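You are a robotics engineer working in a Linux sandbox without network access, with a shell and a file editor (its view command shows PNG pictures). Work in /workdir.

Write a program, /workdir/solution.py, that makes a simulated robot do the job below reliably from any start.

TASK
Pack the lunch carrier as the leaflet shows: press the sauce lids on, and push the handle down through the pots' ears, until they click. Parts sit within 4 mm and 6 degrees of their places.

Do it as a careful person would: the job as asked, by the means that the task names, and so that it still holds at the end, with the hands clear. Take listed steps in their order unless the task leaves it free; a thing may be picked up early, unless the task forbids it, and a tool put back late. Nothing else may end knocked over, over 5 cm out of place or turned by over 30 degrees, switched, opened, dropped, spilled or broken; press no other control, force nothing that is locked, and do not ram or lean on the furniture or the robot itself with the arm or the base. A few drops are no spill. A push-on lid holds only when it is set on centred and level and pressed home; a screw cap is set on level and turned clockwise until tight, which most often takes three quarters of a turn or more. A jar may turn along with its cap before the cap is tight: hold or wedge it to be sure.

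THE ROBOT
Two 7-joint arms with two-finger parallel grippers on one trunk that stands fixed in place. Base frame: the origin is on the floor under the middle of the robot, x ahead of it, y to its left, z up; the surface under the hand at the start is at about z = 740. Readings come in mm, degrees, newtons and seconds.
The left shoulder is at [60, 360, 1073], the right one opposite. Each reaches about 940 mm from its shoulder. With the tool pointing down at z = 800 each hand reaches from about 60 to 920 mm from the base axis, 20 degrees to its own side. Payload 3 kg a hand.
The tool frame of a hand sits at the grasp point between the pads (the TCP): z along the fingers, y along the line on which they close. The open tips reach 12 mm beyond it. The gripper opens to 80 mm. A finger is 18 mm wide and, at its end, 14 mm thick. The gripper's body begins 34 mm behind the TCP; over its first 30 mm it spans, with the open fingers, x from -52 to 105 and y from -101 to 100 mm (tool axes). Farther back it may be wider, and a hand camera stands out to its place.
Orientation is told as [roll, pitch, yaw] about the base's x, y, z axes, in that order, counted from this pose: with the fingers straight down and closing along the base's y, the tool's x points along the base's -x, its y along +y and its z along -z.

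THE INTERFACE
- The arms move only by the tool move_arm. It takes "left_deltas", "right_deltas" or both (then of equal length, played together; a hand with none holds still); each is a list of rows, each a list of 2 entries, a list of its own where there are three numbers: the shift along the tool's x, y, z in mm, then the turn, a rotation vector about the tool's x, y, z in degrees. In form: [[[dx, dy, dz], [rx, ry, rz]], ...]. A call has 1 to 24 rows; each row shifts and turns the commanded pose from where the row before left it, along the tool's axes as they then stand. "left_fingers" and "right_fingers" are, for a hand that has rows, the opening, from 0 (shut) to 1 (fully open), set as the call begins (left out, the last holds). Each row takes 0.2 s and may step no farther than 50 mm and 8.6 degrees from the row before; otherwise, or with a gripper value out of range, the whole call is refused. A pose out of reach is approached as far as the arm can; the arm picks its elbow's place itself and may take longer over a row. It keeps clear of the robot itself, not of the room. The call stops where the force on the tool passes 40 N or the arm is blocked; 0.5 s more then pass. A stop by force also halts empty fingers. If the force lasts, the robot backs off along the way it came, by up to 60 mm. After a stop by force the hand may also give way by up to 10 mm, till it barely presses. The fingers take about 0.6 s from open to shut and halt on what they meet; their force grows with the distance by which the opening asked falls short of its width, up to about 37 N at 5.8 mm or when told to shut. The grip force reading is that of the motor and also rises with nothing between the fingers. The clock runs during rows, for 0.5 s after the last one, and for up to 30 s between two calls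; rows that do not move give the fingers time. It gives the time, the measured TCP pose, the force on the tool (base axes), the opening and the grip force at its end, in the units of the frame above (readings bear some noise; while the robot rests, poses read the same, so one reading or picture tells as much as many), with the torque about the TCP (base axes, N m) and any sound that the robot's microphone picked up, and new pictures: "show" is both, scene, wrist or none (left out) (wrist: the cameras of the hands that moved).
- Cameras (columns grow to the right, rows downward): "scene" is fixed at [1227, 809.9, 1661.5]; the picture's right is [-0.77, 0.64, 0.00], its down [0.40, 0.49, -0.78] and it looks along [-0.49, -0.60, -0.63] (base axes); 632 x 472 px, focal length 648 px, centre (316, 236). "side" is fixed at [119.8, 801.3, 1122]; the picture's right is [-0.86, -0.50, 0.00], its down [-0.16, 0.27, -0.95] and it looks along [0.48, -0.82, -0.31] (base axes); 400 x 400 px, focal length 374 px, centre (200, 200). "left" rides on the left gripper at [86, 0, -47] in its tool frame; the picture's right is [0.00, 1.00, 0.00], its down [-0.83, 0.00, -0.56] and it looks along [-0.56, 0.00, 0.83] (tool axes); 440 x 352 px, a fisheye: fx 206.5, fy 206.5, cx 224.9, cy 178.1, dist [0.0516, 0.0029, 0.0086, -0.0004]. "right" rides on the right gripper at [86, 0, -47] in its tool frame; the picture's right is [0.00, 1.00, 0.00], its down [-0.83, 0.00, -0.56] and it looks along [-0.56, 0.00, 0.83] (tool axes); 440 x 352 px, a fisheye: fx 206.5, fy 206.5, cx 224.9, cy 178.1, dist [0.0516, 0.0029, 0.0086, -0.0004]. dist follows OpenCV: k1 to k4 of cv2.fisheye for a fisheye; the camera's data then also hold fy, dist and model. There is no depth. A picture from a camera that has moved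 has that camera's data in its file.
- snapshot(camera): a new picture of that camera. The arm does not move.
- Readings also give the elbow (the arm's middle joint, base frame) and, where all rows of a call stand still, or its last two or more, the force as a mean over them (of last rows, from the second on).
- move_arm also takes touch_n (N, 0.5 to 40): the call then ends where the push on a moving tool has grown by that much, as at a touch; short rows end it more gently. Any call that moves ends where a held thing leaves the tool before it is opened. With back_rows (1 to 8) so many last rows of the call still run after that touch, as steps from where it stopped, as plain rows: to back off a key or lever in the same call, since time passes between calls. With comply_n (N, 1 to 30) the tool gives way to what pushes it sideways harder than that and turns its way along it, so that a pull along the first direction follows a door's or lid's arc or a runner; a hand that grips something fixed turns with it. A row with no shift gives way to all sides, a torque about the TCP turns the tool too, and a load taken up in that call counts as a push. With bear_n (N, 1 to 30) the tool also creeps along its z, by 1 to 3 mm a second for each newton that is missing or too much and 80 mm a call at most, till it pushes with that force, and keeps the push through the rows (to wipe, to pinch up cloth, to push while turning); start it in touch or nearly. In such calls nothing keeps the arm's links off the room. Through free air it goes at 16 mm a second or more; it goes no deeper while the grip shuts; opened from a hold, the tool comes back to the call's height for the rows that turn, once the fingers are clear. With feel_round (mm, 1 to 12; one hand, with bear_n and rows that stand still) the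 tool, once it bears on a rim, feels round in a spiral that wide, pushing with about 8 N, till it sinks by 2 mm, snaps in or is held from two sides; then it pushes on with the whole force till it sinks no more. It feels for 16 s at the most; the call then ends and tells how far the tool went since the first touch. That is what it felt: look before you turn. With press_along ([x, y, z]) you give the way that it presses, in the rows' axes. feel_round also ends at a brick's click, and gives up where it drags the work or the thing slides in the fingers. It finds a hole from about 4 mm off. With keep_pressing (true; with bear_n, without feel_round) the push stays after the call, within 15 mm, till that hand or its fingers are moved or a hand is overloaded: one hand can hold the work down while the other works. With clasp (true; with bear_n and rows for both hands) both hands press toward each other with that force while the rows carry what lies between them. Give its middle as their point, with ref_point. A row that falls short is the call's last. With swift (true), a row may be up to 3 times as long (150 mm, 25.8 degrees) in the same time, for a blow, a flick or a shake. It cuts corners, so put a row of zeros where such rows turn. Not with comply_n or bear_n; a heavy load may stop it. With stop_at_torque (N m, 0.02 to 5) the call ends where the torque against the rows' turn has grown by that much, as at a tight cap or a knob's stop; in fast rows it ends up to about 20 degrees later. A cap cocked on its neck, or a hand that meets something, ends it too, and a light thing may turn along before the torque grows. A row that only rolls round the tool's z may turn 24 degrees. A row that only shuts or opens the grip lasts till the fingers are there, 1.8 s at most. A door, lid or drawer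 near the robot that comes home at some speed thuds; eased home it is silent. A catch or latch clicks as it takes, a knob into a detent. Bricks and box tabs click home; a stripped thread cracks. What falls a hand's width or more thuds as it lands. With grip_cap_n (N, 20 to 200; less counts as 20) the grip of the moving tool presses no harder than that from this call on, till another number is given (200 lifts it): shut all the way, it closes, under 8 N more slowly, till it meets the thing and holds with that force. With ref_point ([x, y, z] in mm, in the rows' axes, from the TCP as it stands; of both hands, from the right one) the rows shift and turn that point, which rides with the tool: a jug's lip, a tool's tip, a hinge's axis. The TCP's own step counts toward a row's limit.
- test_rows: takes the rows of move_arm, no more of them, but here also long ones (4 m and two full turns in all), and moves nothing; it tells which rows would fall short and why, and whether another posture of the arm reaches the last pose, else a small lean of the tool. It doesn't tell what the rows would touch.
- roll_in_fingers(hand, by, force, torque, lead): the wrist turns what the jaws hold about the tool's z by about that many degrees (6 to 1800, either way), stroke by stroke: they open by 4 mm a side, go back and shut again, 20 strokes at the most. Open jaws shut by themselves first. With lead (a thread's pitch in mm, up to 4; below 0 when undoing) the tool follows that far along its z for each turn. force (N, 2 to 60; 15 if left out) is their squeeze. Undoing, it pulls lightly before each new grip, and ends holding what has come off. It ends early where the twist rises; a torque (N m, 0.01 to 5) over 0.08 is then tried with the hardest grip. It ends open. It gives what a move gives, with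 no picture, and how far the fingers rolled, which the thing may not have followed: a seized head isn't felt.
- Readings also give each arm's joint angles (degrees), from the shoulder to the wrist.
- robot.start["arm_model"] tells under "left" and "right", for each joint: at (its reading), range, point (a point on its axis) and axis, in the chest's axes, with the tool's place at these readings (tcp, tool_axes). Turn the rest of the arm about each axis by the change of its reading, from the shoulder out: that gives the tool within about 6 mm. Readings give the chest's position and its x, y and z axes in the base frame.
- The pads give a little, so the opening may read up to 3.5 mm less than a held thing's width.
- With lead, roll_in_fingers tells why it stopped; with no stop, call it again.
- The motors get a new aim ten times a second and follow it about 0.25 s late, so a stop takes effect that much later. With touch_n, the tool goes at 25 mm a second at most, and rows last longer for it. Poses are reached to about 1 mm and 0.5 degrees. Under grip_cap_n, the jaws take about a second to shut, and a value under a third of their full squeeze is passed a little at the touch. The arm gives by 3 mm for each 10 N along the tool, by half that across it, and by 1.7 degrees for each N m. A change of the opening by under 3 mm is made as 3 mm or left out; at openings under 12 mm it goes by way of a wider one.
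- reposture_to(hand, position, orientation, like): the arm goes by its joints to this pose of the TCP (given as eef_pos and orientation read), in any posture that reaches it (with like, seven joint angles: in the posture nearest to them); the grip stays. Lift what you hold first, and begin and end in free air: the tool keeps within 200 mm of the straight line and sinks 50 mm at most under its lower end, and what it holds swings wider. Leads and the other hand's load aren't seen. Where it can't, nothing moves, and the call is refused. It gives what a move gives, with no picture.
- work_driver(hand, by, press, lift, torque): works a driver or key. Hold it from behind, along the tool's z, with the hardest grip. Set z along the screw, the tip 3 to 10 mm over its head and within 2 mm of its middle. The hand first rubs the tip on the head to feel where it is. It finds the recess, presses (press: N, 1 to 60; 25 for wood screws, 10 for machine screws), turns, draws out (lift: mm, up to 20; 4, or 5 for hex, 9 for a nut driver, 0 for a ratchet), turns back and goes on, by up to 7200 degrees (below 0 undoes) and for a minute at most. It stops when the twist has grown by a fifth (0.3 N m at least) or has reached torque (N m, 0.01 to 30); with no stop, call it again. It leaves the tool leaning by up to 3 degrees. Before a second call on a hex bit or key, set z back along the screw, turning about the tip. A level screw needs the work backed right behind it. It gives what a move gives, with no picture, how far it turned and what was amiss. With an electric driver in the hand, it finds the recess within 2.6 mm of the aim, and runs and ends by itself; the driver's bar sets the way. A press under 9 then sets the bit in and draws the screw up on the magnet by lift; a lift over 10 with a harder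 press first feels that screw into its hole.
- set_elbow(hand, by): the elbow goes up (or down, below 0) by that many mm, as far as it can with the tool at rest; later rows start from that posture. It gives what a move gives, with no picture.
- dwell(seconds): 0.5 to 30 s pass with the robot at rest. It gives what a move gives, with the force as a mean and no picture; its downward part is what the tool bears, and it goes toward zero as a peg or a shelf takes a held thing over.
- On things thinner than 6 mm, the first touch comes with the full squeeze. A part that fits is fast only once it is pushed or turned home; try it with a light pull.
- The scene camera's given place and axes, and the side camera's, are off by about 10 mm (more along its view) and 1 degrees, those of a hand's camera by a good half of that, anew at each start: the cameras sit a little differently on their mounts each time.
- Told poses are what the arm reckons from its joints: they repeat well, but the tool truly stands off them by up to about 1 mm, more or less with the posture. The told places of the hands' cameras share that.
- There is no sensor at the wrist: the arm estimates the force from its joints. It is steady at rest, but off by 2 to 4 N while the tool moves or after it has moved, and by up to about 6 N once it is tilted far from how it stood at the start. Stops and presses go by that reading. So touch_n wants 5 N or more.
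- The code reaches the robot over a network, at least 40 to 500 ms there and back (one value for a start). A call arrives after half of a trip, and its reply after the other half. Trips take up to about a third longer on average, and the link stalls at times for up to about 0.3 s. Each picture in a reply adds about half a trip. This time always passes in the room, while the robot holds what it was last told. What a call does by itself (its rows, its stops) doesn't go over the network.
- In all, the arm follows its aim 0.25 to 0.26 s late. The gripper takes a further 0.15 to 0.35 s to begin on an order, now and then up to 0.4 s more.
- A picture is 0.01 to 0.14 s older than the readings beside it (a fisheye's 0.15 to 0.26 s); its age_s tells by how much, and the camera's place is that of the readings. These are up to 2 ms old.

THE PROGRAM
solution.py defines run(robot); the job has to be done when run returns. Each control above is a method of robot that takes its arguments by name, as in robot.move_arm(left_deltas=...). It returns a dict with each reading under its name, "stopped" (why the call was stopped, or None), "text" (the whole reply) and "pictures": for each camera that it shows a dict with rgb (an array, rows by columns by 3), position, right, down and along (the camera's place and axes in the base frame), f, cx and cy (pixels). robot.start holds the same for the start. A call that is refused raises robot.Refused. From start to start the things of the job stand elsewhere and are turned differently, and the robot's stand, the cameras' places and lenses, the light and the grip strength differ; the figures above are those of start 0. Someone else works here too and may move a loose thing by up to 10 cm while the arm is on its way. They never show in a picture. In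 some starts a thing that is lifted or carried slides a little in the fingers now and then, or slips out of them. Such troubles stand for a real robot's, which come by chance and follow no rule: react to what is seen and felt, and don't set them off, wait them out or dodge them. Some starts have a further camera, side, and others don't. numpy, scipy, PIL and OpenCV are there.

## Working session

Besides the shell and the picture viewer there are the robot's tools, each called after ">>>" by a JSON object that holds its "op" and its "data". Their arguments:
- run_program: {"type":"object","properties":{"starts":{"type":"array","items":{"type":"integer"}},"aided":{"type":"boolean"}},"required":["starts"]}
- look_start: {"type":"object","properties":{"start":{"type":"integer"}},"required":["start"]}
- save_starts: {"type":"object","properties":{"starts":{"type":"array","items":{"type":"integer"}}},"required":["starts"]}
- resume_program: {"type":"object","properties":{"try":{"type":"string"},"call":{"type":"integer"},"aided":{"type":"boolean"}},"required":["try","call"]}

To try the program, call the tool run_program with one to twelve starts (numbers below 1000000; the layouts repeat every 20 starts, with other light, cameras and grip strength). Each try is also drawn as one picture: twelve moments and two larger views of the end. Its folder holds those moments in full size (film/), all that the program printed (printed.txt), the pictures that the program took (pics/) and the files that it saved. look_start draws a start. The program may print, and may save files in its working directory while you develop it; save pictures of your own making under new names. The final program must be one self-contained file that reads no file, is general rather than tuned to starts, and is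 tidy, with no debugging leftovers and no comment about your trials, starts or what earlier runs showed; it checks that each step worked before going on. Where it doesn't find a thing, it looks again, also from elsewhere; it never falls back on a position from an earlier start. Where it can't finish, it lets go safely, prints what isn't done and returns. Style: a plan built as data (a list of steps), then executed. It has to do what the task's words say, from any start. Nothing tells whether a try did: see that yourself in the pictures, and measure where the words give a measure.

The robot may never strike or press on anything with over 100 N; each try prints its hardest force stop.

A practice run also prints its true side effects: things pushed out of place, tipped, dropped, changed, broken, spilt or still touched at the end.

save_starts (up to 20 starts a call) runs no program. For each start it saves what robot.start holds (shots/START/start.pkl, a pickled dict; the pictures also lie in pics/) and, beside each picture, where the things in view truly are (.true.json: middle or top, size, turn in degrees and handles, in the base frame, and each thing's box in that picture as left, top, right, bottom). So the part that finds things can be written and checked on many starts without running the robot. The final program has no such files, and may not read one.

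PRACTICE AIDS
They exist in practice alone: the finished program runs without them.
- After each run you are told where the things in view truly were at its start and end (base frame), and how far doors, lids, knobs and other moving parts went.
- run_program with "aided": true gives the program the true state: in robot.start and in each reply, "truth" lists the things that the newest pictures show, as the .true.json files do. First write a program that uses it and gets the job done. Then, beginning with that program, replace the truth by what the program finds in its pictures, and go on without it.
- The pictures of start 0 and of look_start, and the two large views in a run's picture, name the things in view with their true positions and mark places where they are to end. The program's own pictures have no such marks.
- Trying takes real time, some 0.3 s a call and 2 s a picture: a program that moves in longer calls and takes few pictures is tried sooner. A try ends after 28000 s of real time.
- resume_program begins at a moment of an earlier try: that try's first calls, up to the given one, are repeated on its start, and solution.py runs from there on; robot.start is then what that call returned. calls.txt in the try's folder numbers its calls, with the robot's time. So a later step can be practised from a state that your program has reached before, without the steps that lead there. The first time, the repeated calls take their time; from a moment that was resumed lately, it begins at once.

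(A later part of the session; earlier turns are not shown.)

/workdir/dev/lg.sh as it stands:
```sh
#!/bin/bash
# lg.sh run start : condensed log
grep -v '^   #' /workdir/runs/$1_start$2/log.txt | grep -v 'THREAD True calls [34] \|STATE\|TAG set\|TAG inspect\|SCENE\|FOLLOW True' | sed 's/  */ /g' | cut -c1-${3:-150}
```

```bash
cd /workdir/dev; sh() { L=/workdir/runs/026_start$1/log.txt; n=$(grep -n "$2" $L | head -1 | cut -d: -f1); tail -n +$n $L | sed 's/  */ /g; s/stopped in row \([0-9]*\).*/STOP\1/; s/stops so far.*N//' | grep -v "show': 'wrist\|'fingers': 1.0\|FOLLOW True\|^SCENE\|^STATE" | cut -c1-${4:-170} | head -$3; }; sh 611 'DROPPED corn' 400 | grep -v '^ #' | head -30; sh 611 'PRINT.*no hand can' 400 | grep -B12 -m1 'fingers met'; echo ====;  sh 619 'DROPPED handle' 14; ./lg.sh 026 619 | grep -A3 'sauce cup'
```

```text
DROPPED corn slice [ 641.4 -194.6 863. ]y42.3t0.5
LANDED [('corn cob slice', [613.0, -172.0, 811.0], 0), ('corn cob slice', [470.0, -511.0, 761.0], 0), ('corn cob slice', [572.0, -250.0, 761.0], 0), ('corn cob slice', [4
PRINT a corn slice into each quarter of the yellow pot: the right hand did not arrive: the held thing left the tool (staged)
TAG survey corn slice
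TAG take right cost 30 corn slice[ 470.6 -511.7 748. ]y-0.0t0.0 pick [ 467. -515.2 775. ]rpy[ 0. -7. 45.] put [ 664.9 -176.9 824.3]rpy[ 0. -7. 44.]
TOOK True corn slice[ 470.2 -511.3 748.1]y45.0t0.0 | true-est [-0.2 0.4 24.9] tilt 0
TAG set corn slice
HOLD corn slice slide 0.0 agree 0.68 used False | true-est [-0.4 0.3 -0.8] tilt 1
LOWER short -0.1 end [ 667.5 -172.7 797.3]y44.2t0.3 is [ 667.3 -173.2 804.8]y44.3t0.3
THREAD True calls 3 is [ 667.3 -173.2 804.8]y44.3t0.3
TAG inspect corn slice
CHECK corn slice err [-0.1 -0.3 0. ]y-0.0t0.0 agree 0.89 shift [-0.6 -0.9] | true-est [-0.6 -0.1 0.7] tilt 0
TAG take right cost 34 corn slice[ 460.9 -434. 748. ]y-0.0t0.0 pick [ 465.9 -434. 775. ]rpy[0. 7. 0.] put [ 616.8 -223.3 824. ]rpy[ 0. 7. 45.]
TOOK True corn slice[ 461. -433.4 748.1]y0.0t0.0 | true-est [-0. 0.4 24.9] tilt 0
TAG set corn slice
HOLD corn slice slide 0.0 agree 0.73 used False | true-est [ 0.6 0.3 -0.5] tilt 0
LOWER short -0.2 end [ 613.4 -226.6 797. ]y45.0t0.3 is [ 613.1 -226.9 804.4]y45.0t0.2
THREAD True calls 3 is [ 613.1 -226.9 804.4]y45.0t0.2
TAG inspect corn slice
CHECK corn slice err [-0.1 -0.9 0. ]y0.0t0.0 agree 0.88 shift [-1. -0.9] | true-est [-0.4 -0.5 1. ] tilt 0
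PRINT a corn slice into each quarter of the yellow pot: no hand can get at a corn slice
TAG survey corn slice
TAG take right cost 112 corn slice[ 571.6 -250.2 747.9]y-0.0t0.0 pick [ 566.8 -251.5 774.9]rpy[ -0. -25. 15.] put [ 663.6 -223.8 824.1]rpy[ 0. -25. -46.]
PRINT a corn slice into each quarter of the yellow pot: the fingers met something on their way to the corn slice
TAG survey corn slice
TAG take right cost 106 corn slice[ 571.5 -250.5 747.9]y0.0t0.0 pick [ 566.6 -251.8 774.9]rpy[ -0. -25. 15.] put [ 664.5 -223.8 824.1]rpy[ 0. -25. -45.]
PRINT a corn slice into each quarter of the yellow pot: the fingers met something on their way to the corn slice
TAG survey corn slice
TAG take right cost 106 corn slice[ 571.6 -250.4 747.9]y-0.0t0.0 pick [ 566.7 -251.7 774.9]rpy[ -0. -25. 15.] put [ 664.5 -223.4 824.1]rpy[ 0. -25. -45.]
PRINT a corn slice into each quarter of the yellow pot: the fingers met something on their way to the corn slice
PRINT a corn slice into each quarter of the yellow pot: no hand can get at a corn slice
 #287 r t698 n5 {'fingers': 0.58} [660.7, -179.7, 921.3] [0.2, 18.1, 44.8] F [0.0, -0.2, 1.4] g 46.5 0.0
 #288 r t700 n7 [669.9, -169.6, 963.5] [0.2, 18.1, 44.8] F [1.1, 0.8, -1.5] g 46.5 0.1
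TAG survey corn slice
 #295 r t716 n7 [480.4, -519.2, 1039.8] [0.0, 0.1, -0.2] F [1.5, 0.7, -1.2] g 79.4 0.1
TAG take right cost 112 corn slice[ 571.6 -250.2 747.9]y-0.0t0.0 pick [ 566.8 -251.5 774.9]rpy[ -0. -25. 15.] put [ 663.6 -223.8 824.1]rpy[ 0. -25. -46.]
 #302 l t736 n9 [480.4, 520.3, 1040.2] [-0.1, -0.1, -0.3] F [3.6, -0.7, 0.0] g 80.1 0.0
 #303 r t739 n11 {'fingers': 0.58} [567.1, -251.8, 905.1] [-0.2, -25.0, 15.2] F [-1.2, 1.7, 2.8] g 46.2 0.0
 #305 r t743 n7 [550.9, -255.2, 811.5] [-0.1, -25.1, 15.2] F [0.6, 1.6, 2.3] g 46.2 0.1
 #307 r t746 n1 [558.4, -253.2, 793.3] [-0.1, -25.0, 15.1] F [0.2, 2.8, 1.3] g 46.2 0.1
 #308 r t748 n7 {'touch_n': 7} [564.6, -251.3, 781.7] [0.0, -25.6, 15.2] F [1.7, 2.7, 2.8] g 46.2 0.0 STOP7
PRINT a corn slice into each quarter of the yellow pot: the fingers met something on their way to the corn slice
====
DROPPED handle [ 638.8 -250.1 1074.7]y90.2t0.2
 #482 r t881 n6 {'show': 'scene'} [629.6, -177.6, 1053.0] [0.7, -54.7, -0.5] F [1.0, -0.9, 2.0] g 7.1 0.0 J [ -27 2 41 129 -109 12 117]
LANDED []
 #483 r t883 n4 {'fingers': 0} [629.6, -177.6, 1053.0] [0.7, -54.7, -0.5] F [0.9, -0.9, 2.0] g 0.0 22.1 J [ -27 2 41 129 -109 12 117]
PRINT the handle pushed through the ears: the right hand did not arrive: the held thing left the tool (staged)
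TAG survey handle
 #490 r t895 n7 [480.8, -519.8, 1040.7] [0.1, 0.0, 0.0] F [1.3, -0.2, -0.3] g 79.9 0.0
 #497 l t909 n9 [479.9, 520.1, 1039.8] [-0.2, -0.1, 0.1] F [1.1, -0.9, -1.3] g 79.6 0.1
 #498 r t912 n13 [696.1, -268.4, 1012.2] [-0.1, 18.1, -60.0] F [-0.9, 0.3, 1.4] g 79.9 0.1
 #500 r t915 n6 [664.5, -336.2, 1011.6] [-0.1, 17.8, -44.9] F [1.4, 0.9, 3.1] g 79.9 0.0
 #510 r t930 n6 [480.9, -519.9, 1040.5] [0.1, -0.2, 0.1] F [0.1, -0.1, 0.1] g 79.9 0.1
 #517 l t943 n7 [479.6, 519.9, 1040.3] [-0.1, 0.1, 0.0] F [0.9, -0.4, -0.4] g 79.6 0.1
 #518 r t946 n13 [700.5, -269.6, 1010.8] [-0.2, 17.9, -60.0] F [-0.1, -1.1, 1.6] g 79.9 0.0
 #520 r t949 n6 [666.4, -336.1, 1011.8] [0.0, 18.0, -44.9] F [2.1, 3.5, 1.3] g 79.9 0.1
TAG take right cost 17 sauce cup[682.6 44.9 747.9]y-0.0t0.1 pick [679.5 41.8 777.9]rpy[ 0. -5. 45.] put [ 641.4 -223.8 872.6]rpy[ 0. -5. 90.]
TOOK True sauce cup[682.4 44.6 747.5]y45.0t0.0 | true-est [-0.4 -0.6 25.5] tilt 0
HOLD sauce cup slide 0.0 agree 0.63 used False | true-est [-1. -1.1 0.4] tilt 0
LOWER short -0.1 end [ 641.3 -219.3 842.6]y90.2t0.2 is [ 640.7 -219.6 842.5]y90.1t0.3
CHECK sauce cup err [-0.7 0.7 -0. ]y0.0t0.0 agree 0.85 shift [ 0.1 -0.2] | true-est [-0.7 -0.4 0.4] tilt 0
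TAG take right cost 17 sauce cup[557.8 162.6 748. ]y0.0t0.0 pick [553.5 163.8 778. ]rpy[ -0. 10. 165.] put [ 641.9 -274.4 872.6]rpy[ 0. 10. 91.]
TOOK True sauce cup[557.6 162.2 747.7]y165.0t0.0 | true-est [-0.6 -0.2 25.3] tilt 0
HOLD sauce cup slide 0.0 agree 0.91 used False | true-est [ 0.1 -0.8 0.2] tilt 0
LOWER short 0.7 end [ 641.8 -279.1 842.6]y90.5t0.2 is [ 641.1 -279.3 843.3]y90.6t0.2
CHECK sauce cup err [-0.2 0.4 -0. ]y0.0t0.0 agree 0.85 shift [-0. -0.2] | true-est [ 0.2 -1.4 0.4] tilt 0
TAG take right cost 29 sauce lid[478.2 147.7 748. ]y-0.0t0.0 pick [478.2 147.7 760.8]rpy[ 0. 0. 90.] put [ 640.6 -219. 880.4]rpy[ 0. -0. 90.]
TOOK True sauce lid[477.3 147.1 747.6]y90.0t0.0 | true-est [-0.3 -1.1 24.9] tilt 0
HOLD sauce lid slide 0.0 agree 0.52 used False | true-est [-0. -0.3 0.1] tilt 0
```

```bash
cd /workdir/dev; ls; cat mk.sh; wc -l src/*; cat src/10_geometry* src/20_view*
```

```text
base.py
cal1.py
cal2.py
cal3.py
camlib.py
col2.py
colstat.py
devlog.py
ds.py
exp1.py
exp2.py
exp3.py
exp4.py
exp5.py
exp6.py
hd1.py
hd2.py
leaf.py
lg.sh
m.py
meas1.py
mk.sh
mock.py
mont.py
mounts.pkl
off.py
old
q.py
rec.py
rs.sh
seats.pkl
shp.py
shp2.py
shp3.py
src
src_015
src_017
src_022
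src_023
src_025
stress.py
t1.py
t10.py
t11.py
t12.py
t13.py
t14.py
t2.py
t3.py
t4.py
t5.py
t6.py
t7.py
t8.py
t9.py
t_board.py
t_cand.py
t_cup.py
t_err.py
t_hold.py
t_leaf.py
t_plan.py
t_route.py
t_scene.py
t_y.py
x_402.py
x_b.py
x_bl.py
x_c.py
x_dc.py
x_dr.py
x_end.py
x_facet.py
x_fs.py
x_fs2.py
x_h.py
x_hd.py
x_hold.py
x_hue.py
x_iv.py
x_rad.py
x_sl.py
x_st.py
yaw1.py
#!/bin/bash
# mk.sh [extra files]: build solution.py
cd /workdir/dev; cat src/*.py "$@" > /workdir/solution.py; python3 -m py_compile /workdir/solution.py
  134 src/10_geometry.py
  238 src/20_view.py
  191 src/30_things.py
  216 src/40_scene.py
  186 src/50_hand.py
  483 src/60_job.py
 1448 total
"""Packs the lunch carrier as its leaflet shows.

The hands' cameras are first calibrated on the pots' rims, and all parts are found by their colours
and outlines. PLAN, at the end of this file, lists the leaflet's steps. Each part is measured again
from near, carried, set on a freshly measured place and then checked by sight or by its click.
Lengths are in mm, angles in degrees.
"""

import copy
import itertools
from dataclasses import dataclass, replace

import cv2
import numpy as np
from scipy.ndimage import gaussian_filter1d
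from scipy.optimize import linear_sum_assignment
from scipy.spatial.transform import Rotation

# ---------------------------------------------------------------- geometry

UP = np.array([0.0, 0.0, 1.0])
FINGERS_DOWN = np.diag([-1.0, 1.0, -1.0])


def vec(*values):
    return np.array(values, float)


def length(v):
    return np.linalg.norm(v, axis=-1)


def unit(v):
    return v / np.maximum(length(v), 1e-9)[..., None]


def heading(degrees):
    """Level unit vector(s) at this angle from the x axis."""
    a = np.radians(degrees)
    return np.stack([np.cos(a), np.sin(a), np.zeros_like(a)], -1)


def bearing(v):
    return float(np.degrees(np.arctan2(v[1], v[0])))


def wrap(degrees, period=360.0):
    return (degrees + period / 2) % period - period / 2


def turn(rotation_vector):
    """Rotation matrix of a rotation vector given in degrees."""
    return Rotation.from_rotvec(np.array(rotation_vector, float), degrees=True).as_matrix()


def turn_of(matrix):
    return Rotation.from_matrix(matrix).as_rotvec(degrees=True)


def angle_between(a, b):
    return float(np.degrees(np.arccos(np.clip(unit(a) @ unit(b), -1, 1))))


def swing(a, b):
    """The least rotation that takes direction a to direction b."""
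    return turn(unit(np.cross(a, b)) * angle_between(a, b))


def attitude(yaw=0.0, pitch=0.0, roll=0.0):
    """Tool axes for an orientation as the robot tells it."""
    return Rotation.from_euler("xyz", [roll, pitch, yaw], degrees=True).as_matrix() @ FINGERS_DOWN


def apart(a, b):
    """Distance between two places as seen from above."""
    return float(np.hypot(a[0] - b[0], a[1] - b[1]))


class Pose:
    """A place with three axes; `pose @ x` carries a pose or points out of its frame."""

    def __init__(self, place=(0, 0, 0), axes=np.eye(3)):
        self.place, self.axes = np.array(place, float), axes

    def __matmul__(self, other):
        if isinstance(other, Pose):
            return Pose(self @ other.place, self.axes @ other.axes)
        return other @ self.axes.T + self.place

    @property
    def inverse(self):
        return Pose(-self.place @ self.axes, self.axes.T)

    @property
    def axis(self):
        return self.axes[:, 2]

    @property
    def tilt(self):
        return angle_between(self.axis, UP)

    @property
    def yaw(self):
        return bearing(self.axes[:, 0])

    def shifted(self, shift):
        return Pose(self.place + shift, self.axes)

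    def at_height(self, z):
        return Pose((*self.place[:2], z), self.axes)

    def turned(self, degrees):
        """Turned about its own axis."""
        return Pose(self.place, self.axes @ turn(UP * degrees))

    def nudged(self, change):
        """Shifted and turned in its own frame by six numbers."""
        return self @ Pose(change[:3], turn(change[3:6]))


def upright(place, yaw=0.0):
    return Pose(place, turn(UP * yaw))


def solve(misfits, start, spread, scale):
    """Robust least squares; each unknown is expected within its `spread` of zero."""
    x, loose = start.copy(), np.flatnonzero(spread)
    for _ in range(5):
        now = misfits(x)
        slopes = np.stack([(misfits(x + 0.01 * step) - now) / 0.01 for step in np.eye(len(x))[loose]], 1)
        weighted = slopes.T * 0.5 / (1 + (now / scale) ** 2)
        firmness = 1 / spread[loose] ** 2
        x[loose] -= np.linalg.solve(weighted @ slopes + np.diag(firmness), weighted @ now + firmness * x[loose])
    return x


# ---------------------------------------------------------------- pictures

class Lens:
    """One hand's camera: its true seat, its colour balance and the shift that makes it agree with the hand."""

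    WOOD = vec(140, 104, 69)

    def __init__(self):
        self.seat, self.shift = np.zeros(6), np.zeros(3)
        self.gain = np.ones(3, np.float32)

    def balance(self, views):
        rgb = np.concatenate([view.rgb[:240].reshape(-1, 3) for view in views]) + 1
        r, g, b = rgb.T
        wood = (g > 0.5 * r) & (g < 0.9 * r) & (b > 0.3 * g) & (b < 0.72 * g) & (r > 45)
        if wood.sum() > 2000:
            self.gain = (self.WOOD / np.median(rgb[wood], 0)).astype(np.float32)


class View:
    """One picture of a hand's fisheye camera, with the hand's pose at that moment."""

    def __init__(self, picture, hand_pose, gap, lens):
        self.hand_pose, self.gap, self.lens = hand_pose, gap, lens
        self.rgb = cv2.GaussianBlur(picture["rgb"].astype(np.float32), (0, 0), 0.7)
        u, _, vt = np.linalg.svd(np.stack([picture[key] for key in ("right", "down", "along")], 1))
        self.told = Pose(picture["position"], u @ vt)
        self.focal = vec(picture["f"], picture["fy"])
        self.centre = vec(picture["cx"], picture["cy"])
        self.bend = np.append(np.array(picture["dist"], float)[::-1], 1.0)
        self.covered = np.zeros(self.rgb.shape[:2], np.uint8)
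        self.reseat()

    def reseat(self):
        self.camera = self.told.nudged(self.lens.seat).shifted(self.lens.shift)

    def at(self, hand_pose):
        """The same view with the hand elsewhere; at Pose() places count in the tool's frame."""
        view = copy.copy(self)
        view.camera, view.hand_pose = hand_pose @ self.hand_pose.inverse @ self.camera, hand_pose
        return view

    def behind(self, blocks):
        """The same view, without the parts of the picture that these blocks cover."""
        view = copy.copy(self)
        view.covered = np.zeros_like(self.covered)
        for block in blocks:
            cv2.fillConvexPoly(view.covered, cv2.convexHull(self.project(block.points).astype(np.int32)), 1)
        view.covered = cv2.dilate(view.covered, np.ones((9, 9)))
        return view

    def project(self, points):
        q = (points - self.camera.place) @ self.camera.axes
        off = np.hypot(q[..., 0], q[..., 1])
        angle = np.arctan2(off, q[..., 2])
        bent = angle * np.polyval(self.bend, np.minimum(angle, 1.4) ** 2)
        return self.centre + self.focal * q[..., :2] * (bent / np.maximum(off, 1e-9))[..., None]

    def sees(self, points, margin=2.0):
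        """Which points are in the picture and not behind the hand's own fingers or body."""
        uv = self.project(points)
        seen = (uv > 2).all(-1) & (uv < vec(*self.rgb.shape[1::-1]) - 3).all(-1)
        column, row = np.moveaxis((uv * seen[..., None]).astype(int), -1, 0)
        seen &= (length(uv - self.centre) < 1.08 * self.focal[0]) & (self.covered[row, column] == 0)
        to_tool = self.hand_pose.inverse
        eye, q = to_tool @ self.camera.place, to_tool @ points
        for x in (21.0, 9.0, 0.0, -9.0):
            part = (eye[0] - x) / np.maximum(eye[0] - q[..., 0], 1e-6)
            y, z = (eye[k] + part * (q[..., k] - eye[k]) for k in (1, 2))
            out = np.abs(y) - self.gap / 2
            finger = (z < 12 + margin) & (out > -margin) & (out < 18 - 0.35 * z + margin)
            seen &= ~((z < margin - 32 if x > 10 else finger) & (part < 1))
        return seen

    def clarity(self, points):
        """About 1 for a place seen from straight above at 300 mm; less from afar or aslant."""
        ray = self.camera.place - points
        return 300 * ray[..., 2] ** 2 / length(ray) ** 3

    def pixels(self, uv):
        """White-balanced colours at these picture places."""
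        flat = uv.reshape(-1, uv.shape[-2], 2).astype(np.float32)
        rgb = cv2.remap(self.rgb, flat, None, cv2.INTER_LINEAR, borderMode=cv2.BORDER_REPLICATE)
        return rgb.reshape(uv.shape[:-1] + (3,)) * self.lens.gain + 1.0

    def colours(self, points):
        return self.pixels(self.project(points))


def darkness(rgb):
    return -0.5 * np.log(rgb.mean(-1) + 10)


def hue(rgb):
    """Two numbers that tell a colour whatever the light's strength."""
    logs = np.log(rgb + 3)
    return logs[..., 1:] - logs[..., :2]


def like(colour):
    return lambda rgb: -length(hue(rgb) - colour)


def redness(low, high, sign=1):
    return lambda rgb: sign * 2 * np.clip(-hue(rgb)[..., 0], low, high)


def yellowness(rgb):
    return 0.5 * np.log(np.maximum(rgb[..., 1] - rgb[..., 2], 0) + 15)


def greyness(rgb):
    return -2 * np.clip(length(hue(rgb)), 0.12, 0.4)


def tint(colour, *tolerance):
    """A test of colours that gives 1 for this hue and 0 for others."""
    return lambda rgb: np.exp(-length((hue(rgb) - colour) / vec(*tolerance)) ** 4)


def black(rgb):
    return np.clip((75 - rgb.max(-1)) / 20, 0, 1) * (length(hue(rgb)) < 0.25)


# ---------------------------------------------------------------- outlines

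class Sweep:
    """One side of the outline of a convex section drawn along a line or round an axis.

    `feature` maps colours to a value that falls on leaving the section; with None any
    change of colour counts as its edge.
    """

    def __init__(self, corners, along, side, feature, radial=None):
        self.corners, self.along, self.side = corners, along, side
        self.feature, self.radial = feature, radial

    def silhouette(self, eye):
        """The outline's points as seen from `eye`, and the way out of the section at each."""
        points = self.corners.mean(1)
        for _ in range(2):
            out = unit(np.cross(points - eye, self.along))
            if self.radial is not None:
                out *= np.sign((out * self.radial).sum(-1))[:, None]
            out *= self.side
            farthest = np.einsum("nkc,nc->nk", self.corners, out).argmax(1)
            points = self.corners[np.arange(len(out)), farthest]
        return points, out


def ring(section, side, feature, count=60):
    """Outer (1) or inner (-1) outline of a section of (radius, height) corners."""
    radial, (radius, height) = heading(np.arange(count) * 360.0 / count), vec(*section).T
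    corners = radial[:, None] * radius[:, None] + UP * height[:, None]
    return Sweep(corners, np.cross(UP, radial), side, feature, radial)


def oval(radius, height, wide, tall):
    return [(radius + wide * x, height + tall * z) for x, z, _ in heading(np.arange(0, 360, 7.5))]


def bar(start, end, corners, feature, count=24):
    """Both long outlines of a straight bar whose section has these corners."""
    spine = np.linspace(start, end, count)
    along = np.tile(unit(spine[-1] - spine[0]), (count, 1))
    return [Sweep(spine[:, None] + vec(*corners), along, side, feature) for side in (1, -1)]


class Edges:
    """The edges that one view shows within `reach` pixels of a sweep's outline."""

    def __init__(self, view, sweep, pose, reach):
        self.view, self.sweep = view, sweep
        self.points, out = sweep.silhouette(pose.inverse @ view.camera.place)
        uv = view.project(pose @ self.points)
        along = unit(view.project(pose @ (self.points + 0.3 * sweep.along)) - uv)
        self.normal = along[:, ::-1] * vec(1, -1)
        self.normal *= np.sign(((view.project(pose @ (self.points + 0.3 * out)) - uv) * self.normal).sum(-1))[:, None]
        steps = np.arange(-reach - 3, reach + 3.1, 0.5)
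        line = uv[:, None] + steps[:, None] * self.normal[:, None]
        rgb = sum(view.pixels(line + k * along[:, None]) for k in (-1, 0, 1)) / 3
        change, steps, rows = rgb[:, :-4] - rgb[:, 4:], steps[2:-2], np.arange(len(uv))
        if sweep.feature:
            fall = sweep.feature(rgb[:, :-4]) - sweep.feature(rgb[:, 4:])
        else:
            fall = 0.5 * length(change) / (rgb[:, 2:-2].mean(-1) + 30)
        best = 4 + (fall * (1 - 0.5 * (steps / (reach + 1)) ** 2))[:, 4:-4].argmax(1)
        near = best[:, None] + np.arange(-4, 5)
        slope = np.einsum("nkc,nc->nk", change[rows[:, None], near], change[rows, best])
        weight = np.maximum(slope - 0.6 * slope.max(1, keepdims=True), 1e-9)
        self.found = uv + ((weight * steps[near]).sum(1) / weight.sum(1))[:, None] * self.normal
        self.visible = view.sees(pose @ self.points)
        self.good = self.visible & (fall[rows, best] > 0.05)

    def misfit(self, pose):
        """Pixels by which the outline, at this pose, lies outside the edges found."""
        return ((self.view.project(pose @ self.points) - self.found) * self.normal).sum(-1)[self.good]


def agreement(edges, pose):
    """The share of the visible outline that lies on an edge."""
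    hits = sum(np.exp(-(e.misfit(pose) / 1.5) ** 2).sum() for e in edges)
    return hits / max(sum(e.visible.sum() for e in edges), 20)


def fit(outline, guess, views, spread, reaches=(12, 7, 4, 2.5, 2)):
    """Moves a pose till the outline lies on the pictures' edges; gives it and its agreement."""
    change = np.zeros(6)
    for reach in reaches:
        edges = [Edges(view, sweep, guess.nudged(change), reach) for view in views for sweep in outline]

        def misfits(x):
            pose = guess.nudged(x)
            return np.concatenate([e.misfit(pose) for e in edges])

        change = solve(misfits, change, vec(*spread), max(0.6, reach / 5))
    pose = guess.nudged(change)
    return pose, agreement(edges, pose)


def ridge(start, end, count):
    """Points along a thin bright edge, each with the direction across it."""
    points = np.linspace(start, end, count)
    return np.stack([points, np.tile(unit(np.cross(points[-1] - points[0], UP)), (count, 1))], 1)


def fit_yaw(ridges, pose, views, within):
    """Turns a pose about its axis till its ridges lie on bright lines."""
    yaws = np.arange(-within, within + 0.1, 0.25)
    across = np.stack([ridges[:, 0] + step * ridges[:, 1] for step in (-2.6, 0, 2.6)])
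    points = pose @ np.einsum("yij,snj->syni", turn(UP * yaws[:, None]), across)
    contrast = np.zeros(len(yaws))
    for view in views:
        left, middle, right = darkness(view.colours(points))
        contrast += (np.clip((left + right) / 2 - middle, -0.1, 0.1) * view.sees(points[1])).mean(1)
    return pose.turned(yaws[gaussian_filter1d(contrast, 3).argmax()])
```

```bash
cd /workdir/dev; cat src/30_things*
```

```text
# ---------------------------------------------------------------- the carrier's parts

TABLE, BOARD = 740.0, 748.0
SURE = 0.45     # the agreement from which a fitted outline is believed


@dataclass
class Block:
    """A solid under a flat top: a box with rounded corners or, with `wall`, only its wall."""

    top: Pose
    half: tuple = (0.0, 0.0)
    radius: float = 0.0
    wall: float = 0.0
    depth: float = np.inf

    @property
    def points(self):
        ways = heading(np.arange(7.5, 360, 15) if self.radius else np.arange(45, 360, 90))
        rim = np.sign(ways) * (*self.half, 0) + self.radius * ways
        depths = np.linspace(0, self.depth, 2 + int(self.depth // 40))
        return self.top @ np.concatenate([rim - depth * UP for depth in depths])

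    def beside(self, points):
        out = np.abs((self.top.inverse @ points)[..., :2]) - self.half
        return length(np.maximum(out, 0)) + np.minimum(out.max(-1), 0) - self.radius

    def distance(self, points):
        beside, above = self.beside(points), (points - self.top.place) @ self.top.axis
        if self.wall:
            beside = np.abs(beside) - self.wall / 2
        return np.maximum(beside, np.maximum(above, -self.depth - above))


def disc(radius, height, x=0.0, wall=0.0):
    return Block(Pose((x, 0, height)), radius=radius, wall=wall, depth=height)


def box(x, half_x, half_y, height, depth=None):
    return Block(Pose((x, 0, height)), (half_x, half_y), depth=depth or height)


def pinches(height, leans, offset):
    """Leaning tool poses across a round thing, off its middle, that keep clear of a pot's wall."""
    return [Pose((offset * way, 0, height), attitude(0, lean * way)) for lean in leans for way in (1, -1)]


@dataclass
class Patch:
    """An area of one colour by which something is spotted from above."""

    test: object
    height: float = 0.0
    radius: float = 0.0
    half: tuple = (0.0, 0.0)
    yaws: tuple = (0,)


@dataclass(eq=False)
class Kind:
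    """How one kind of part looks and is held. Lengths are in its own frame, z up from its underside."""

    name: str
    count: int
    radius: float           # of a circle round all of it
    foot: float             # radius of the face it stands on
    patch: Patch
    outline: list
    blocks: list
    grips: list             # tool poses that hold it
    width: float            # what the fingers read when they hold it
    margin: float = 11.0    # how much wider they open to take it
    squeeze: float = 20.0
    drop: float = 0.0       # how far over its place it is let go, where the fingers can't go deeper
    play: tuple = (4, 4, 4, 6, 6, 0)    # how far its pose may be off from where it is expected
    near: float = 2.5       # how near to its place it is brought
    slack: float = 3.0      # how far it may stay short of its place as it is lowered
    sure: float = SURE      # the agreement from which it is believed where it wasn't expected
    askew: float = np.inf   # the tilt from which it is laid flat and gripped anew before it is set on
    perches: tuple = (4.5, 14, 23, 32)  # how high over the carrier's top part it lies if it has fallen there
    crown: tuple = ()       # further outlines, which show only away from the board
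    round: bool = True      # if not, only a half turn leaves it looking the same
    ridges: np.ndarray = None
    wall: object = None     # colour test of its outer wall

    def turnings(self, pose):
        return [pose.turned(degrees) for degrees in range(0, 360, 15 if self.round else 180)]

    def aligned(self, pose, other):
        """`pose`, turned as near to `other` as leaves the part looking the same."""
        yaw = (pose.inverse @ other).yaw
        return pose.turned(yaw if self.round else yaw - wrap(yaw, 180))

    def blocks_at(self, pose):
        return [replace(block, top=pose @ block.top) for block in self.blocks]


WOOD = tint((-0.27, -0.35), 0.13, 0.22)
GREY = tint((0.0, 0.0), 0.12, 0.14)
TABLE_TOP = tint((0.19, 0.15), 0.1, 0.12)
BOARD_PATCH = Patch(lambda rgb: WOOD(rgb) - TABLE_TOP(rgb), half=(160, 430), yaws=range(-6, 7))
LEAFLET_PATCH = Patch(lambda rgb: GREY(rgb) - TABLE_TOP(rgb), half=(25, 220), yaws=range(-24, 25, 2))

POTATO = Kind(
    "potato", 4, radius=19.5, foot=0, patch=Patch(tint((-0.42, 0.16), 0.22, 0.25), 20, 17),
    outline=[ring(oval(0, 16.2, 19.2, 17.5), 1, like((-0.42, 0.16)), 36)],
    blocks=[disc(19.5, 33)], grips=pinches(24.5, (7, 14, 25), 5), width=37.3, drop=10,
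    play=(4, 4, 4, 0, 0, 0), sure=0.6)

CORN = Kind(
    "corn slice", 4, radius=19, foot=18, patch=Patch(tint((-0.11, -0.31), 0.1, 0.2), 20, 17),
    outline=[ring([(18.55, 3), (18.55, 24)], 1, None, 36)], crown=[ring([(18.55, 24.5)], 1, yellowness, 36)],
    blocks=[disc(19, 26)], grips=pinches(27, (7, 14, 25), 5), width=35.6, drop=7.5, sure=0.55)

CUP = Kind(
    "sauce cup", 2, radius=23, foot=19, patch=Patch(tint((-1.1, -0.2), 0.42, 0.4), 20, 19),
    outline=[ring([(19.9, 1), (23.1, 28.6)], 1, None, 36),
             ring([(21, 23.7), (21.4, 28.4)], -1, redness(0.2, 0.7, -1), 36)],
    blocks=[disc(23, 28)], grips=pinches(30, (5, 10, 20), 4.5), width=44.8)

SAUCE_LID = Kind(
    "sauce lid", 2, radius=25.5, foot=25, patch=Patch(tint((-0.68, -0.75), 0.24, 0.72), 8, 24),
    outline=[ring([(25.5, 0.7), (25.5, 9.2)], 1, redness(0.2, 0.52), 36)],
    blocks=[disc(25.5, 9)], grips=[Pose(12.8 * UP, attitude())], width=49.4, drop=2.5, near=3, sure=0.55, askew=3)

EARS = np.concatenate(
    [ridge((x * 77.5, -9, 46), (x * 77.5, 9, 46), 10) for x in (1, -1)]
    + [ridge((x * 69, y, 46), (x * 76, y, 46), 5) for x in (1, -1) for y in (11.2, -11.2)])
DIVIDERS = np.concatenate([ridge(10 * way + 22 * UP, 56 * way + 22 * UP, 10) for way in heading(vec(0, 90, 180, 270))])
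RINGS = np.array([(24.2 * way + vec(x, 0, 12.5), way) for x in (30, -30) for way in heading(np.arange(0, 360, 18))])
STOREY = 45.0

RED_LID = Kind(
    "red lid", 1, radius=66, foot=62, patch=Patch(tint((-1.05, -0.05), 0.4, 0.25), 8, 60),
    outline=[ring([(61, 10.2)], 1, redness(0.2, 0.8)),
             ring([(11.4, 11.3), (11.7, 31)], 1, redness(0.2, 0.8, -1), 24)],
    blocks=[disc(66, 11), disc(12.5, 31)], grips=[Pose(26 * UP, attitude())], width=23.8, squeeze=200, near=1.8,
    perches=(STOREY, STOREY + 5))


def pot(name, wall, ridges, fittings):
    """A pot, ears along its x. It is held by the middle of one of its wall's 16 flats, which squares it."""
    return Kind(
        name, 1, radius=80, foot=58, patch=Patch(GREY, 44, 62),
        outline=[ring(oval(64.6, 47.6, 1.6, 2.45), side, darkness) for side in (1, -1)],
        blocks=[disc(64.3, 50, wall=3.6), disc(64, 4.5), box(72, 7, 12.5, 46), box(-72, 7, 12.5, 46), *fittings],
        grips=[Pose(64 * heading(at) + 42 * UP, attitude(at + way))
               for at in np.arange(33.75, 150, 22.5) for way in (90, -90)],
        width=2.2, margin=20, squeeze=200, play=(4, 4, 3, 3, 3, 0), near=1.6, round=False,
        perches=(STOREY, STOREY + 5), ridges=np.concatenate([EARS, ridges]), wall=wall)


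QUARTERED = [box(0, 63, 1.5, 22), box(0, 1.5, 63, 22)]
BLUE_POT = pot("blue pot", tint((0.25, 0.5), 0.35, 0.35), DIVIDERS, QUARTERED)
YELLOW_POT = pot("yellow pot", tint((-0.3, -1.3), 0.25, 0.6), DIVIDERS, QUARTERED)
GREEN_POT = pot("green pot", tint((0.5, -0.5), 0.5, 0.45), RINGS, [disc(24.2, 12.5, x, 2.5) for x in (30, -30)])

# The handle's frame sits in the middle of its bar, x along the bar, the legs reaching down its z.
LYING = np.array([[0.0, 0.0, 1.0], [1.0, 0.0, 0.0], [0.0, 1.0, 0.0]])
LEG = [(x, y, 0) for x in (-1.5, 1.5) for y in (-7.8, 7.8)]
HANDLE = Kind(
    "handle", 1, radius=80, foot=0, patch=Patch(black, 8, half=(7, 39), yaws=range(0, 180, 10)),
    outline=[*bar((72.5, 0, -8), (72.5, 0, -155), LEG, greyness), *bar((-72.5, 0, -8), (-72.5, 0, -155), LEG, greyness),
             *bar((-36, 0, 0), (36, 0, 0), [(0, y, z) for y in (-6.6, 6.6) for z in (-7.6, 7.6)], darkness, 14)],
    blocks=[box(0, 74, 8, 2, 4), box(0, 40, 8, 8, 16), box(72.5, 1.5, 8, 2, 175), box(-72.5, 1.5, 8, 2, 175)],
    grips=[Pose((x, 8.5, -22), LYING.T @ attitude(0, 35)) for x in (72.5, -72.5)],
    width=2.4, margin=19, squeeze=200, play=(3, 4, 4, 4, 1.5, 1.5), slack=12, perches=(64,), round=False)

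POTS = (BLUE_POT, YELLOW_POT, GREEN_POT)
TIERS = (*POTS, RED_LID)
CONTENTS = (POTATO, CORN, CUP, SAUCE_LID)
KINDS = (*TIERS, HANDLE, *CONTENTS)


@dataclass(eq=False)
class Thing:
    kind: Kind
    pose: Pose
    packed: bool = False    # it is in or on the carrier
    done: bool = False      # and was found to be in its place

    @property
    def blocks(self):
        return self.kind.blocks_at(self.pose)

    @property
    def opening(self):
        """In a pot there is less room for the fingers."""
        return self.kind.width + self.kind.margin - 5 * self.packed
```

```bash
cd /workdir/dev; cat src/40_scene*
```

```text
# ---------------------------------------------------------------- finding things

class Chart:
    """Several views, laid over each other on level planes round a place."""

    CELL = 3.0

    def __init__(self, views, middle=(660, -150), half=(300, 720)):
        x, y = (np.arange(m - h, m + h, self.CELL) for m, h in zip(middle, half))
        self.grid = np.stack([*np.meshgrid(x, y, indexing="ij"), np.zeros((len(x), len(y)))], -1)
        self.views, self.planes = views, {}
        self.area = Block(Pose((*middle[:2], 0)), half)

    def share(self, test, z):
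        """How well each cell at height z passes a colour test; clear views count most."""
        if z not in self.planes:
            points = self.grid + z * UP
            weights = [view.sees(points) * view.clarity(points) ** 4 for view in self.views]
            self.planes[z] = [view.colours(points) for view in self.views], weights / (sum(weights) + 1e-4)
        return sum(test(rgb) * weight for rgb, weight in zip(*self.planes[z])).astype(np.float32)

    def spots(self, patch, floor=BOARD, hidden=()):
        """Level poses at which the chart shows a patch, the likeliest first; none under `hidden`."""
        share, reach = self.share(patch.test, floor + patch.height), patch.radius + length(vec(*patch.half))
        steps = np.arange(-((reach + 24) // self.CELL), (reach + 24) // self.CELL + 1) * self.CELL
        cells, scores = np.stack(np.broadcast_arrays(steps[:, None], steps, 0.0), -1), []
        for yaw in patch.yaws:
            out = Block(upright((0, 0, 0), yaw), patch.half, patch.radius).beside(cells)
            inside, around = (out > -24) & (out < 0), (out > patch.radius / 6) & (out < 21)
            scores.append(cv2.filter2D(share, -1, inside / inside.sum() - around / around.sum(),
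                                       borderType=cv2.BORDER_CONSTANT))
        scores = np.array(scores)
        for block in hidden:
            scores[:, block.distance(self.grid + (floor + 2) * UP) < 0] = 0
        while scores.max() > 0.28:
            k, i, j = np.unravel_index(scores.argmax(), scores.shape)
            scores[:, length(self.grid - self.grid[i, j]) < 1.7 * reach] = 0
            yield upright(self.grid[i, j] + floor * UP, patch.yaws[k])


def clearest(views, place):
    """Those views that show a place best."""
    clear = {view: view.clarity(place) * (1 if view.sees(place, margin=6) else 0.1) for view in views}
    return [view for view in sorted(clear, key=clear.get)[-4:] if clear[view] >= 0.55 * max(clear.values())]


def in_view(kind, pose, views):
    """The share of a part that at least one of the views shows."""
    points = pose @ np.concatenate([sweep.corners.mean(1) for sweep in kind.outline])
    return np.any([view.sees(points) for view in views], 0).mean()


def measure(kind, guess, views, spread, yaw_within=5):
    """Fits a part to the views; gives its pose and their agreement with it."""
    pose, agreed = fit(kind.outline, guess, views, spread)
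    if yaw_within and kind.ridges is not None:
        pose = fit_yaw(kind.ridges, pose, views, yaw_within)
    return pose, agreed


def wall_share(kind, place, views):
    """How much of a pot's outer wall, where the views face it, has the colour of this kind."""
    outward = heading(np.arange(0, 360, 6))
    points, seen = place + 65 * outward + 22 * UP, [np.zeros(5)]
    for view in views:
        faced = view.sees(points) & ((unit(view.camera.place - points) * outward).sum(-1) > 0.3)
        seen.append(kind.wall(view.colours(points))[faced])
    return np.concatenate(seen).mean()


def rough_pots(views):
    """Where the pots stand, roughly, by a camera whose seat is not yet known."""
    fits = [fit(BLUE_POT.outline, spot, clearest(views, spot.place), (15, 15, 25, 0, 0, 0), (16, 10, 6, 4))
            for spot in itertools.islice(Chart(views).spots(BLUE_POT.patch), 8)]
    return [pose.at_height(BOARD) for pose, agreed in sorted(fits, key=lambda f: -f[1])[:len(POTS)] if agreed > 0.3]


def calibrate(lens, views):
    """Finds how a camera truly sits on its hand, from the pots' rims seen from many sides."""
    pots = rough_pots(views)
    change = np.zeros(6 + 2 * len(pots))

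    def apply(x):
        lens.seat = x[:6]
        for view in views:
            view.reseat()
        return [pose.shifted((*shift, 0)) for pose, shift in zip(pots, x[6:].reshape(-1, 2))]

    def misfits(x):
        return np.concatenate([e.misfit(pose) for group, pose in zip(edges, apply(x)) for e in group])

    if not pots:
        return False
    for reach in (16, 10, 6, 4, 3, 2):
        edges = [[Edges(view, sweep, pose, reach) for view in views for sweep in BLUE_POT.outline]
                 for pose in apply(change)]
        change = solve(misfits, change, np.repeat((10, 1, 20), (3, 3, len(change) - 6)), max(0.5, reach / 5))
    return max(agreement(group, pose) for group, pose in zip(edges, apply(change))) > SURE


class Scene:
    """What is known of the work place: the board, the leaflet and every part seen so far."""

    def __init__(self, board, leaflet_foot):
        self.board = Block(board, BOARD_PATCH.half)
        self.leaflet = Block(leaflet_foot @ Pose((-25, 0, 0), turn((0, -55, 0))) @ Pose((150, 0, 0)), (160, 230))
        self.things = []

    def all(self, kind):
        return [thing for thing in self.things if thing.kind is kind]

    @property
    def top(self):
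        """The pot or lid that is uppermost on the carrier."""
        return max((t for t in self.things if t.packed and t.kind in TIERS), key=lambda t: t.pose.place[2])

    def blocks(self, but=None):
        """All that a hand must keep off; fingertips may come close to the board and the table."""
        ground = [replace(self.board, top=self.board.top.shifted(-3 * UP)), Block(Pose((0, 0, TABLE - 3)), (3e3, 3e3))]
        return [*ground, self.leaflet, *(block for thing in self.things if thing is not but for block in thing.blocks)]

    def rests(self, kind, spot):
        """The ways in which a part may lie at a spot, each with how far its pose may be off."""
        if kind is HANDLE:
            spot = spot.at_height(BOARD + 8)
            return [(spot.turned(side) @ Pose(axes=LYING), (10, 0, 10, 0, 5, 0)) for side in (0, 180)]
        out, steps = self.board.beside(spot.place), 4 * np.eye(3)
        rests = [(spot.at_height(z), (8, 8, 0.5, 0.3, 0.3, 0))
                 for z, possible in ((BOARD, out < 8), (TABLE, out > kind.foot - 8)) if possible]
        if kind.foot and -20 < out < kind.foot + 8:
            outward = unit(self.board.beside(spot.place + steps) - self.board.beside(spot.place - steps))
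            tilt = np.arctan2(BOARD - TABLE, kind.foot + max(out - 0.3 * kind.patch.height, -3))
            place = spot.at_height(TABLE).place + np.sin(tilt) * (kind.foot * UP - kind.patch.height * outward)
            rests.append((Pose(place, turn(np.cross(UP, outward) * np.degrees(tilt))), (8, 8, 2, 6, 6, 0)))
        return rests

    def examine(self, kind, spot, views):
        """The best fit of a part that lies at a spot on the board or the table; a level one is favoured."""
        fits = [measure(kind, guess, views, spread, 90 if kind.wall else 0) for guess, spread in self.rests(kind, spot)]
        return max(fits, key=lambda f: f[1] - 0.04 * (abs(wrap(f[0].tilt, 90)) > 0.5))

    def sightings(self, kind, chart, clarity):
        """The poses of the loose parts of a kind that a chart shows with some clarity, the surest first."""
        covers = [t for t in self.things if t.kind in TIERS and t.kind is not kind and (t.packed or not kind.wall)]
        hidden = [self.leaflet] + [Block(thing.pose.shifted(50 * UP), radius=66) for thing in covers]
        fits = [self.examine(kind, spot, clearest(chart.views, spot.place))
                for spot in itertools.islice(chart.spots(kind.patch, hidden=hidden), kind.count + 3)
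                if not kind.wall or wall_share(kind, spot.place, chart.views) > 0.15
                or any(apart(spot.place, thing.pose.place) < 15 for thing in self.all(kind))]
        poses = []
        for pose, agreed in sorted(fits, key=lambda f: -f[1]):
            new = all(apart(pose.place, other.place) > kind.radius for other in poses)
            real = agreed > kind.sure and self.leaflet.distance(pose.place) > 0
            clear = max(view.clarity(pose.place) for view in chart.views) > clarity
            if new and real and clear and in_view(kind, pose, chart.views) > 0.5:
                poses.append(pose)
        return poses

    def notice(self, chart, clarity=0.2):
        """Brings the loose parts in and near a chart up to date; gives those that it shows."""
        seen = []
        for kind in KINDS:
            loose = [t for t in self.all(kind) if not t.packed and chart.area.beside(t.pose.place) < 100]
            unknown = kind.count - len(self.all(kind))
            poses = self.sightings(kind, chart, clarity)[:len(loose) + unknown] if loose or unknown else []
            loose += [Thing(kind, Pose()) for _ in range(len(poses) - len(loose))]
            gaps = np.array([[apart(pose.place, thing.pose.place) ** 0.5 for thing in loose] for pose in poses])
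            for i, j in zip(*linear_sum_assignment(gaps.reshape(len(poses), len(loose)))):
                loose[j].pose = poses[i]
                seen.append(loose[j])
            self.things += [thing for thing in seen if thing not in self.things]
        return seen

    def strays(self, kind, views):
        """The parts that lie in or on the carrier's top without having been found in their places."""
        top = self.top.pose.place
        done = [Block(thing.pose.shifted(50 * UP), radius=kind.radius) for thing in self.all(kind) if thing.done]
        for spot in Chart(views, top, (120, 120)).spots(kind.patch, top[2] + np.mean(kind.perches), done):
            fits = [fit(kind.outline + list(kind.crown), spot.turned(90).at_height(top[2] + z), views, kind.play)
                    for z in kind.perches]
            pose, agreed = max(fits, key=lambda f: f[1])
            if agreed > SURE and apart(pose.place, top) < 60:
                yield Thing(kind, fit_yaw(kind.ridges, pose, views, 90) if kind.wall else pose, packed=True)

    def shift_carrier(self, change):
        for thing in self.things:
            if thing.packed:
                thing.pose = change @ thing.pose

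    def follow_carrier(self, views, turning=True):
        """Measures the carrier by its top, looking round if it has moved; tells if it was found."""
        top, floor = self.top, self.top.pose.place[2]
        others = [Block(t.pose.shifted(200 * UP), radius=50) for t in self.things if t.kind.wall and not t.packed]
        spots = Chart(views, top.pose.place, (160, 160)).spots(top.kind.patch, floor, others)
        for guess in itertools.chain([top.pose], itertools.islice(spots, 3)):
            pose, agreed = fit(top.kind.outline, guess, clearest(views, guess.place), (8, 8, 0, 0, 0, 0))
            if agreed > SURE:
                within = turning * (4 if apart(pose.place, top.pose.place) < 3 else 90)
                self.shift_carrier(Pose(pose.at_height(floor).place - top.pose.place))
                pot = top if top.kind.wall else self.all(GREEN_POT)[0]
                level = upright(pot.pose.place, pot.pose.yaw)
                turned = fit_yaw(pot.kind.ridges if pot is top else EARS, level, views, within)
                self.shift_carrier(turned @ level.inverse)
                return True
        return False

    def free_places(self, thing):
        """Poses on the board at which a part can be set down, with room all round."""
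        if thing.kind is HANDLE:
            return [thing.pose]
        xs, ys = (np.arange(-half, half, 25) for half in vec(*self.board.half) - thing.kind.foot - 15)
        places = self.board.top @ vec(*itertools.product(xs, ys, [0]))
        room = np.min([block.distance(places + 4 * UP) for block in self.blocks(thing)[2:]], 0) - thing.kind.radius
        return [Pose(place) for place in places[room > min(45, room.max() - 10)]]
```

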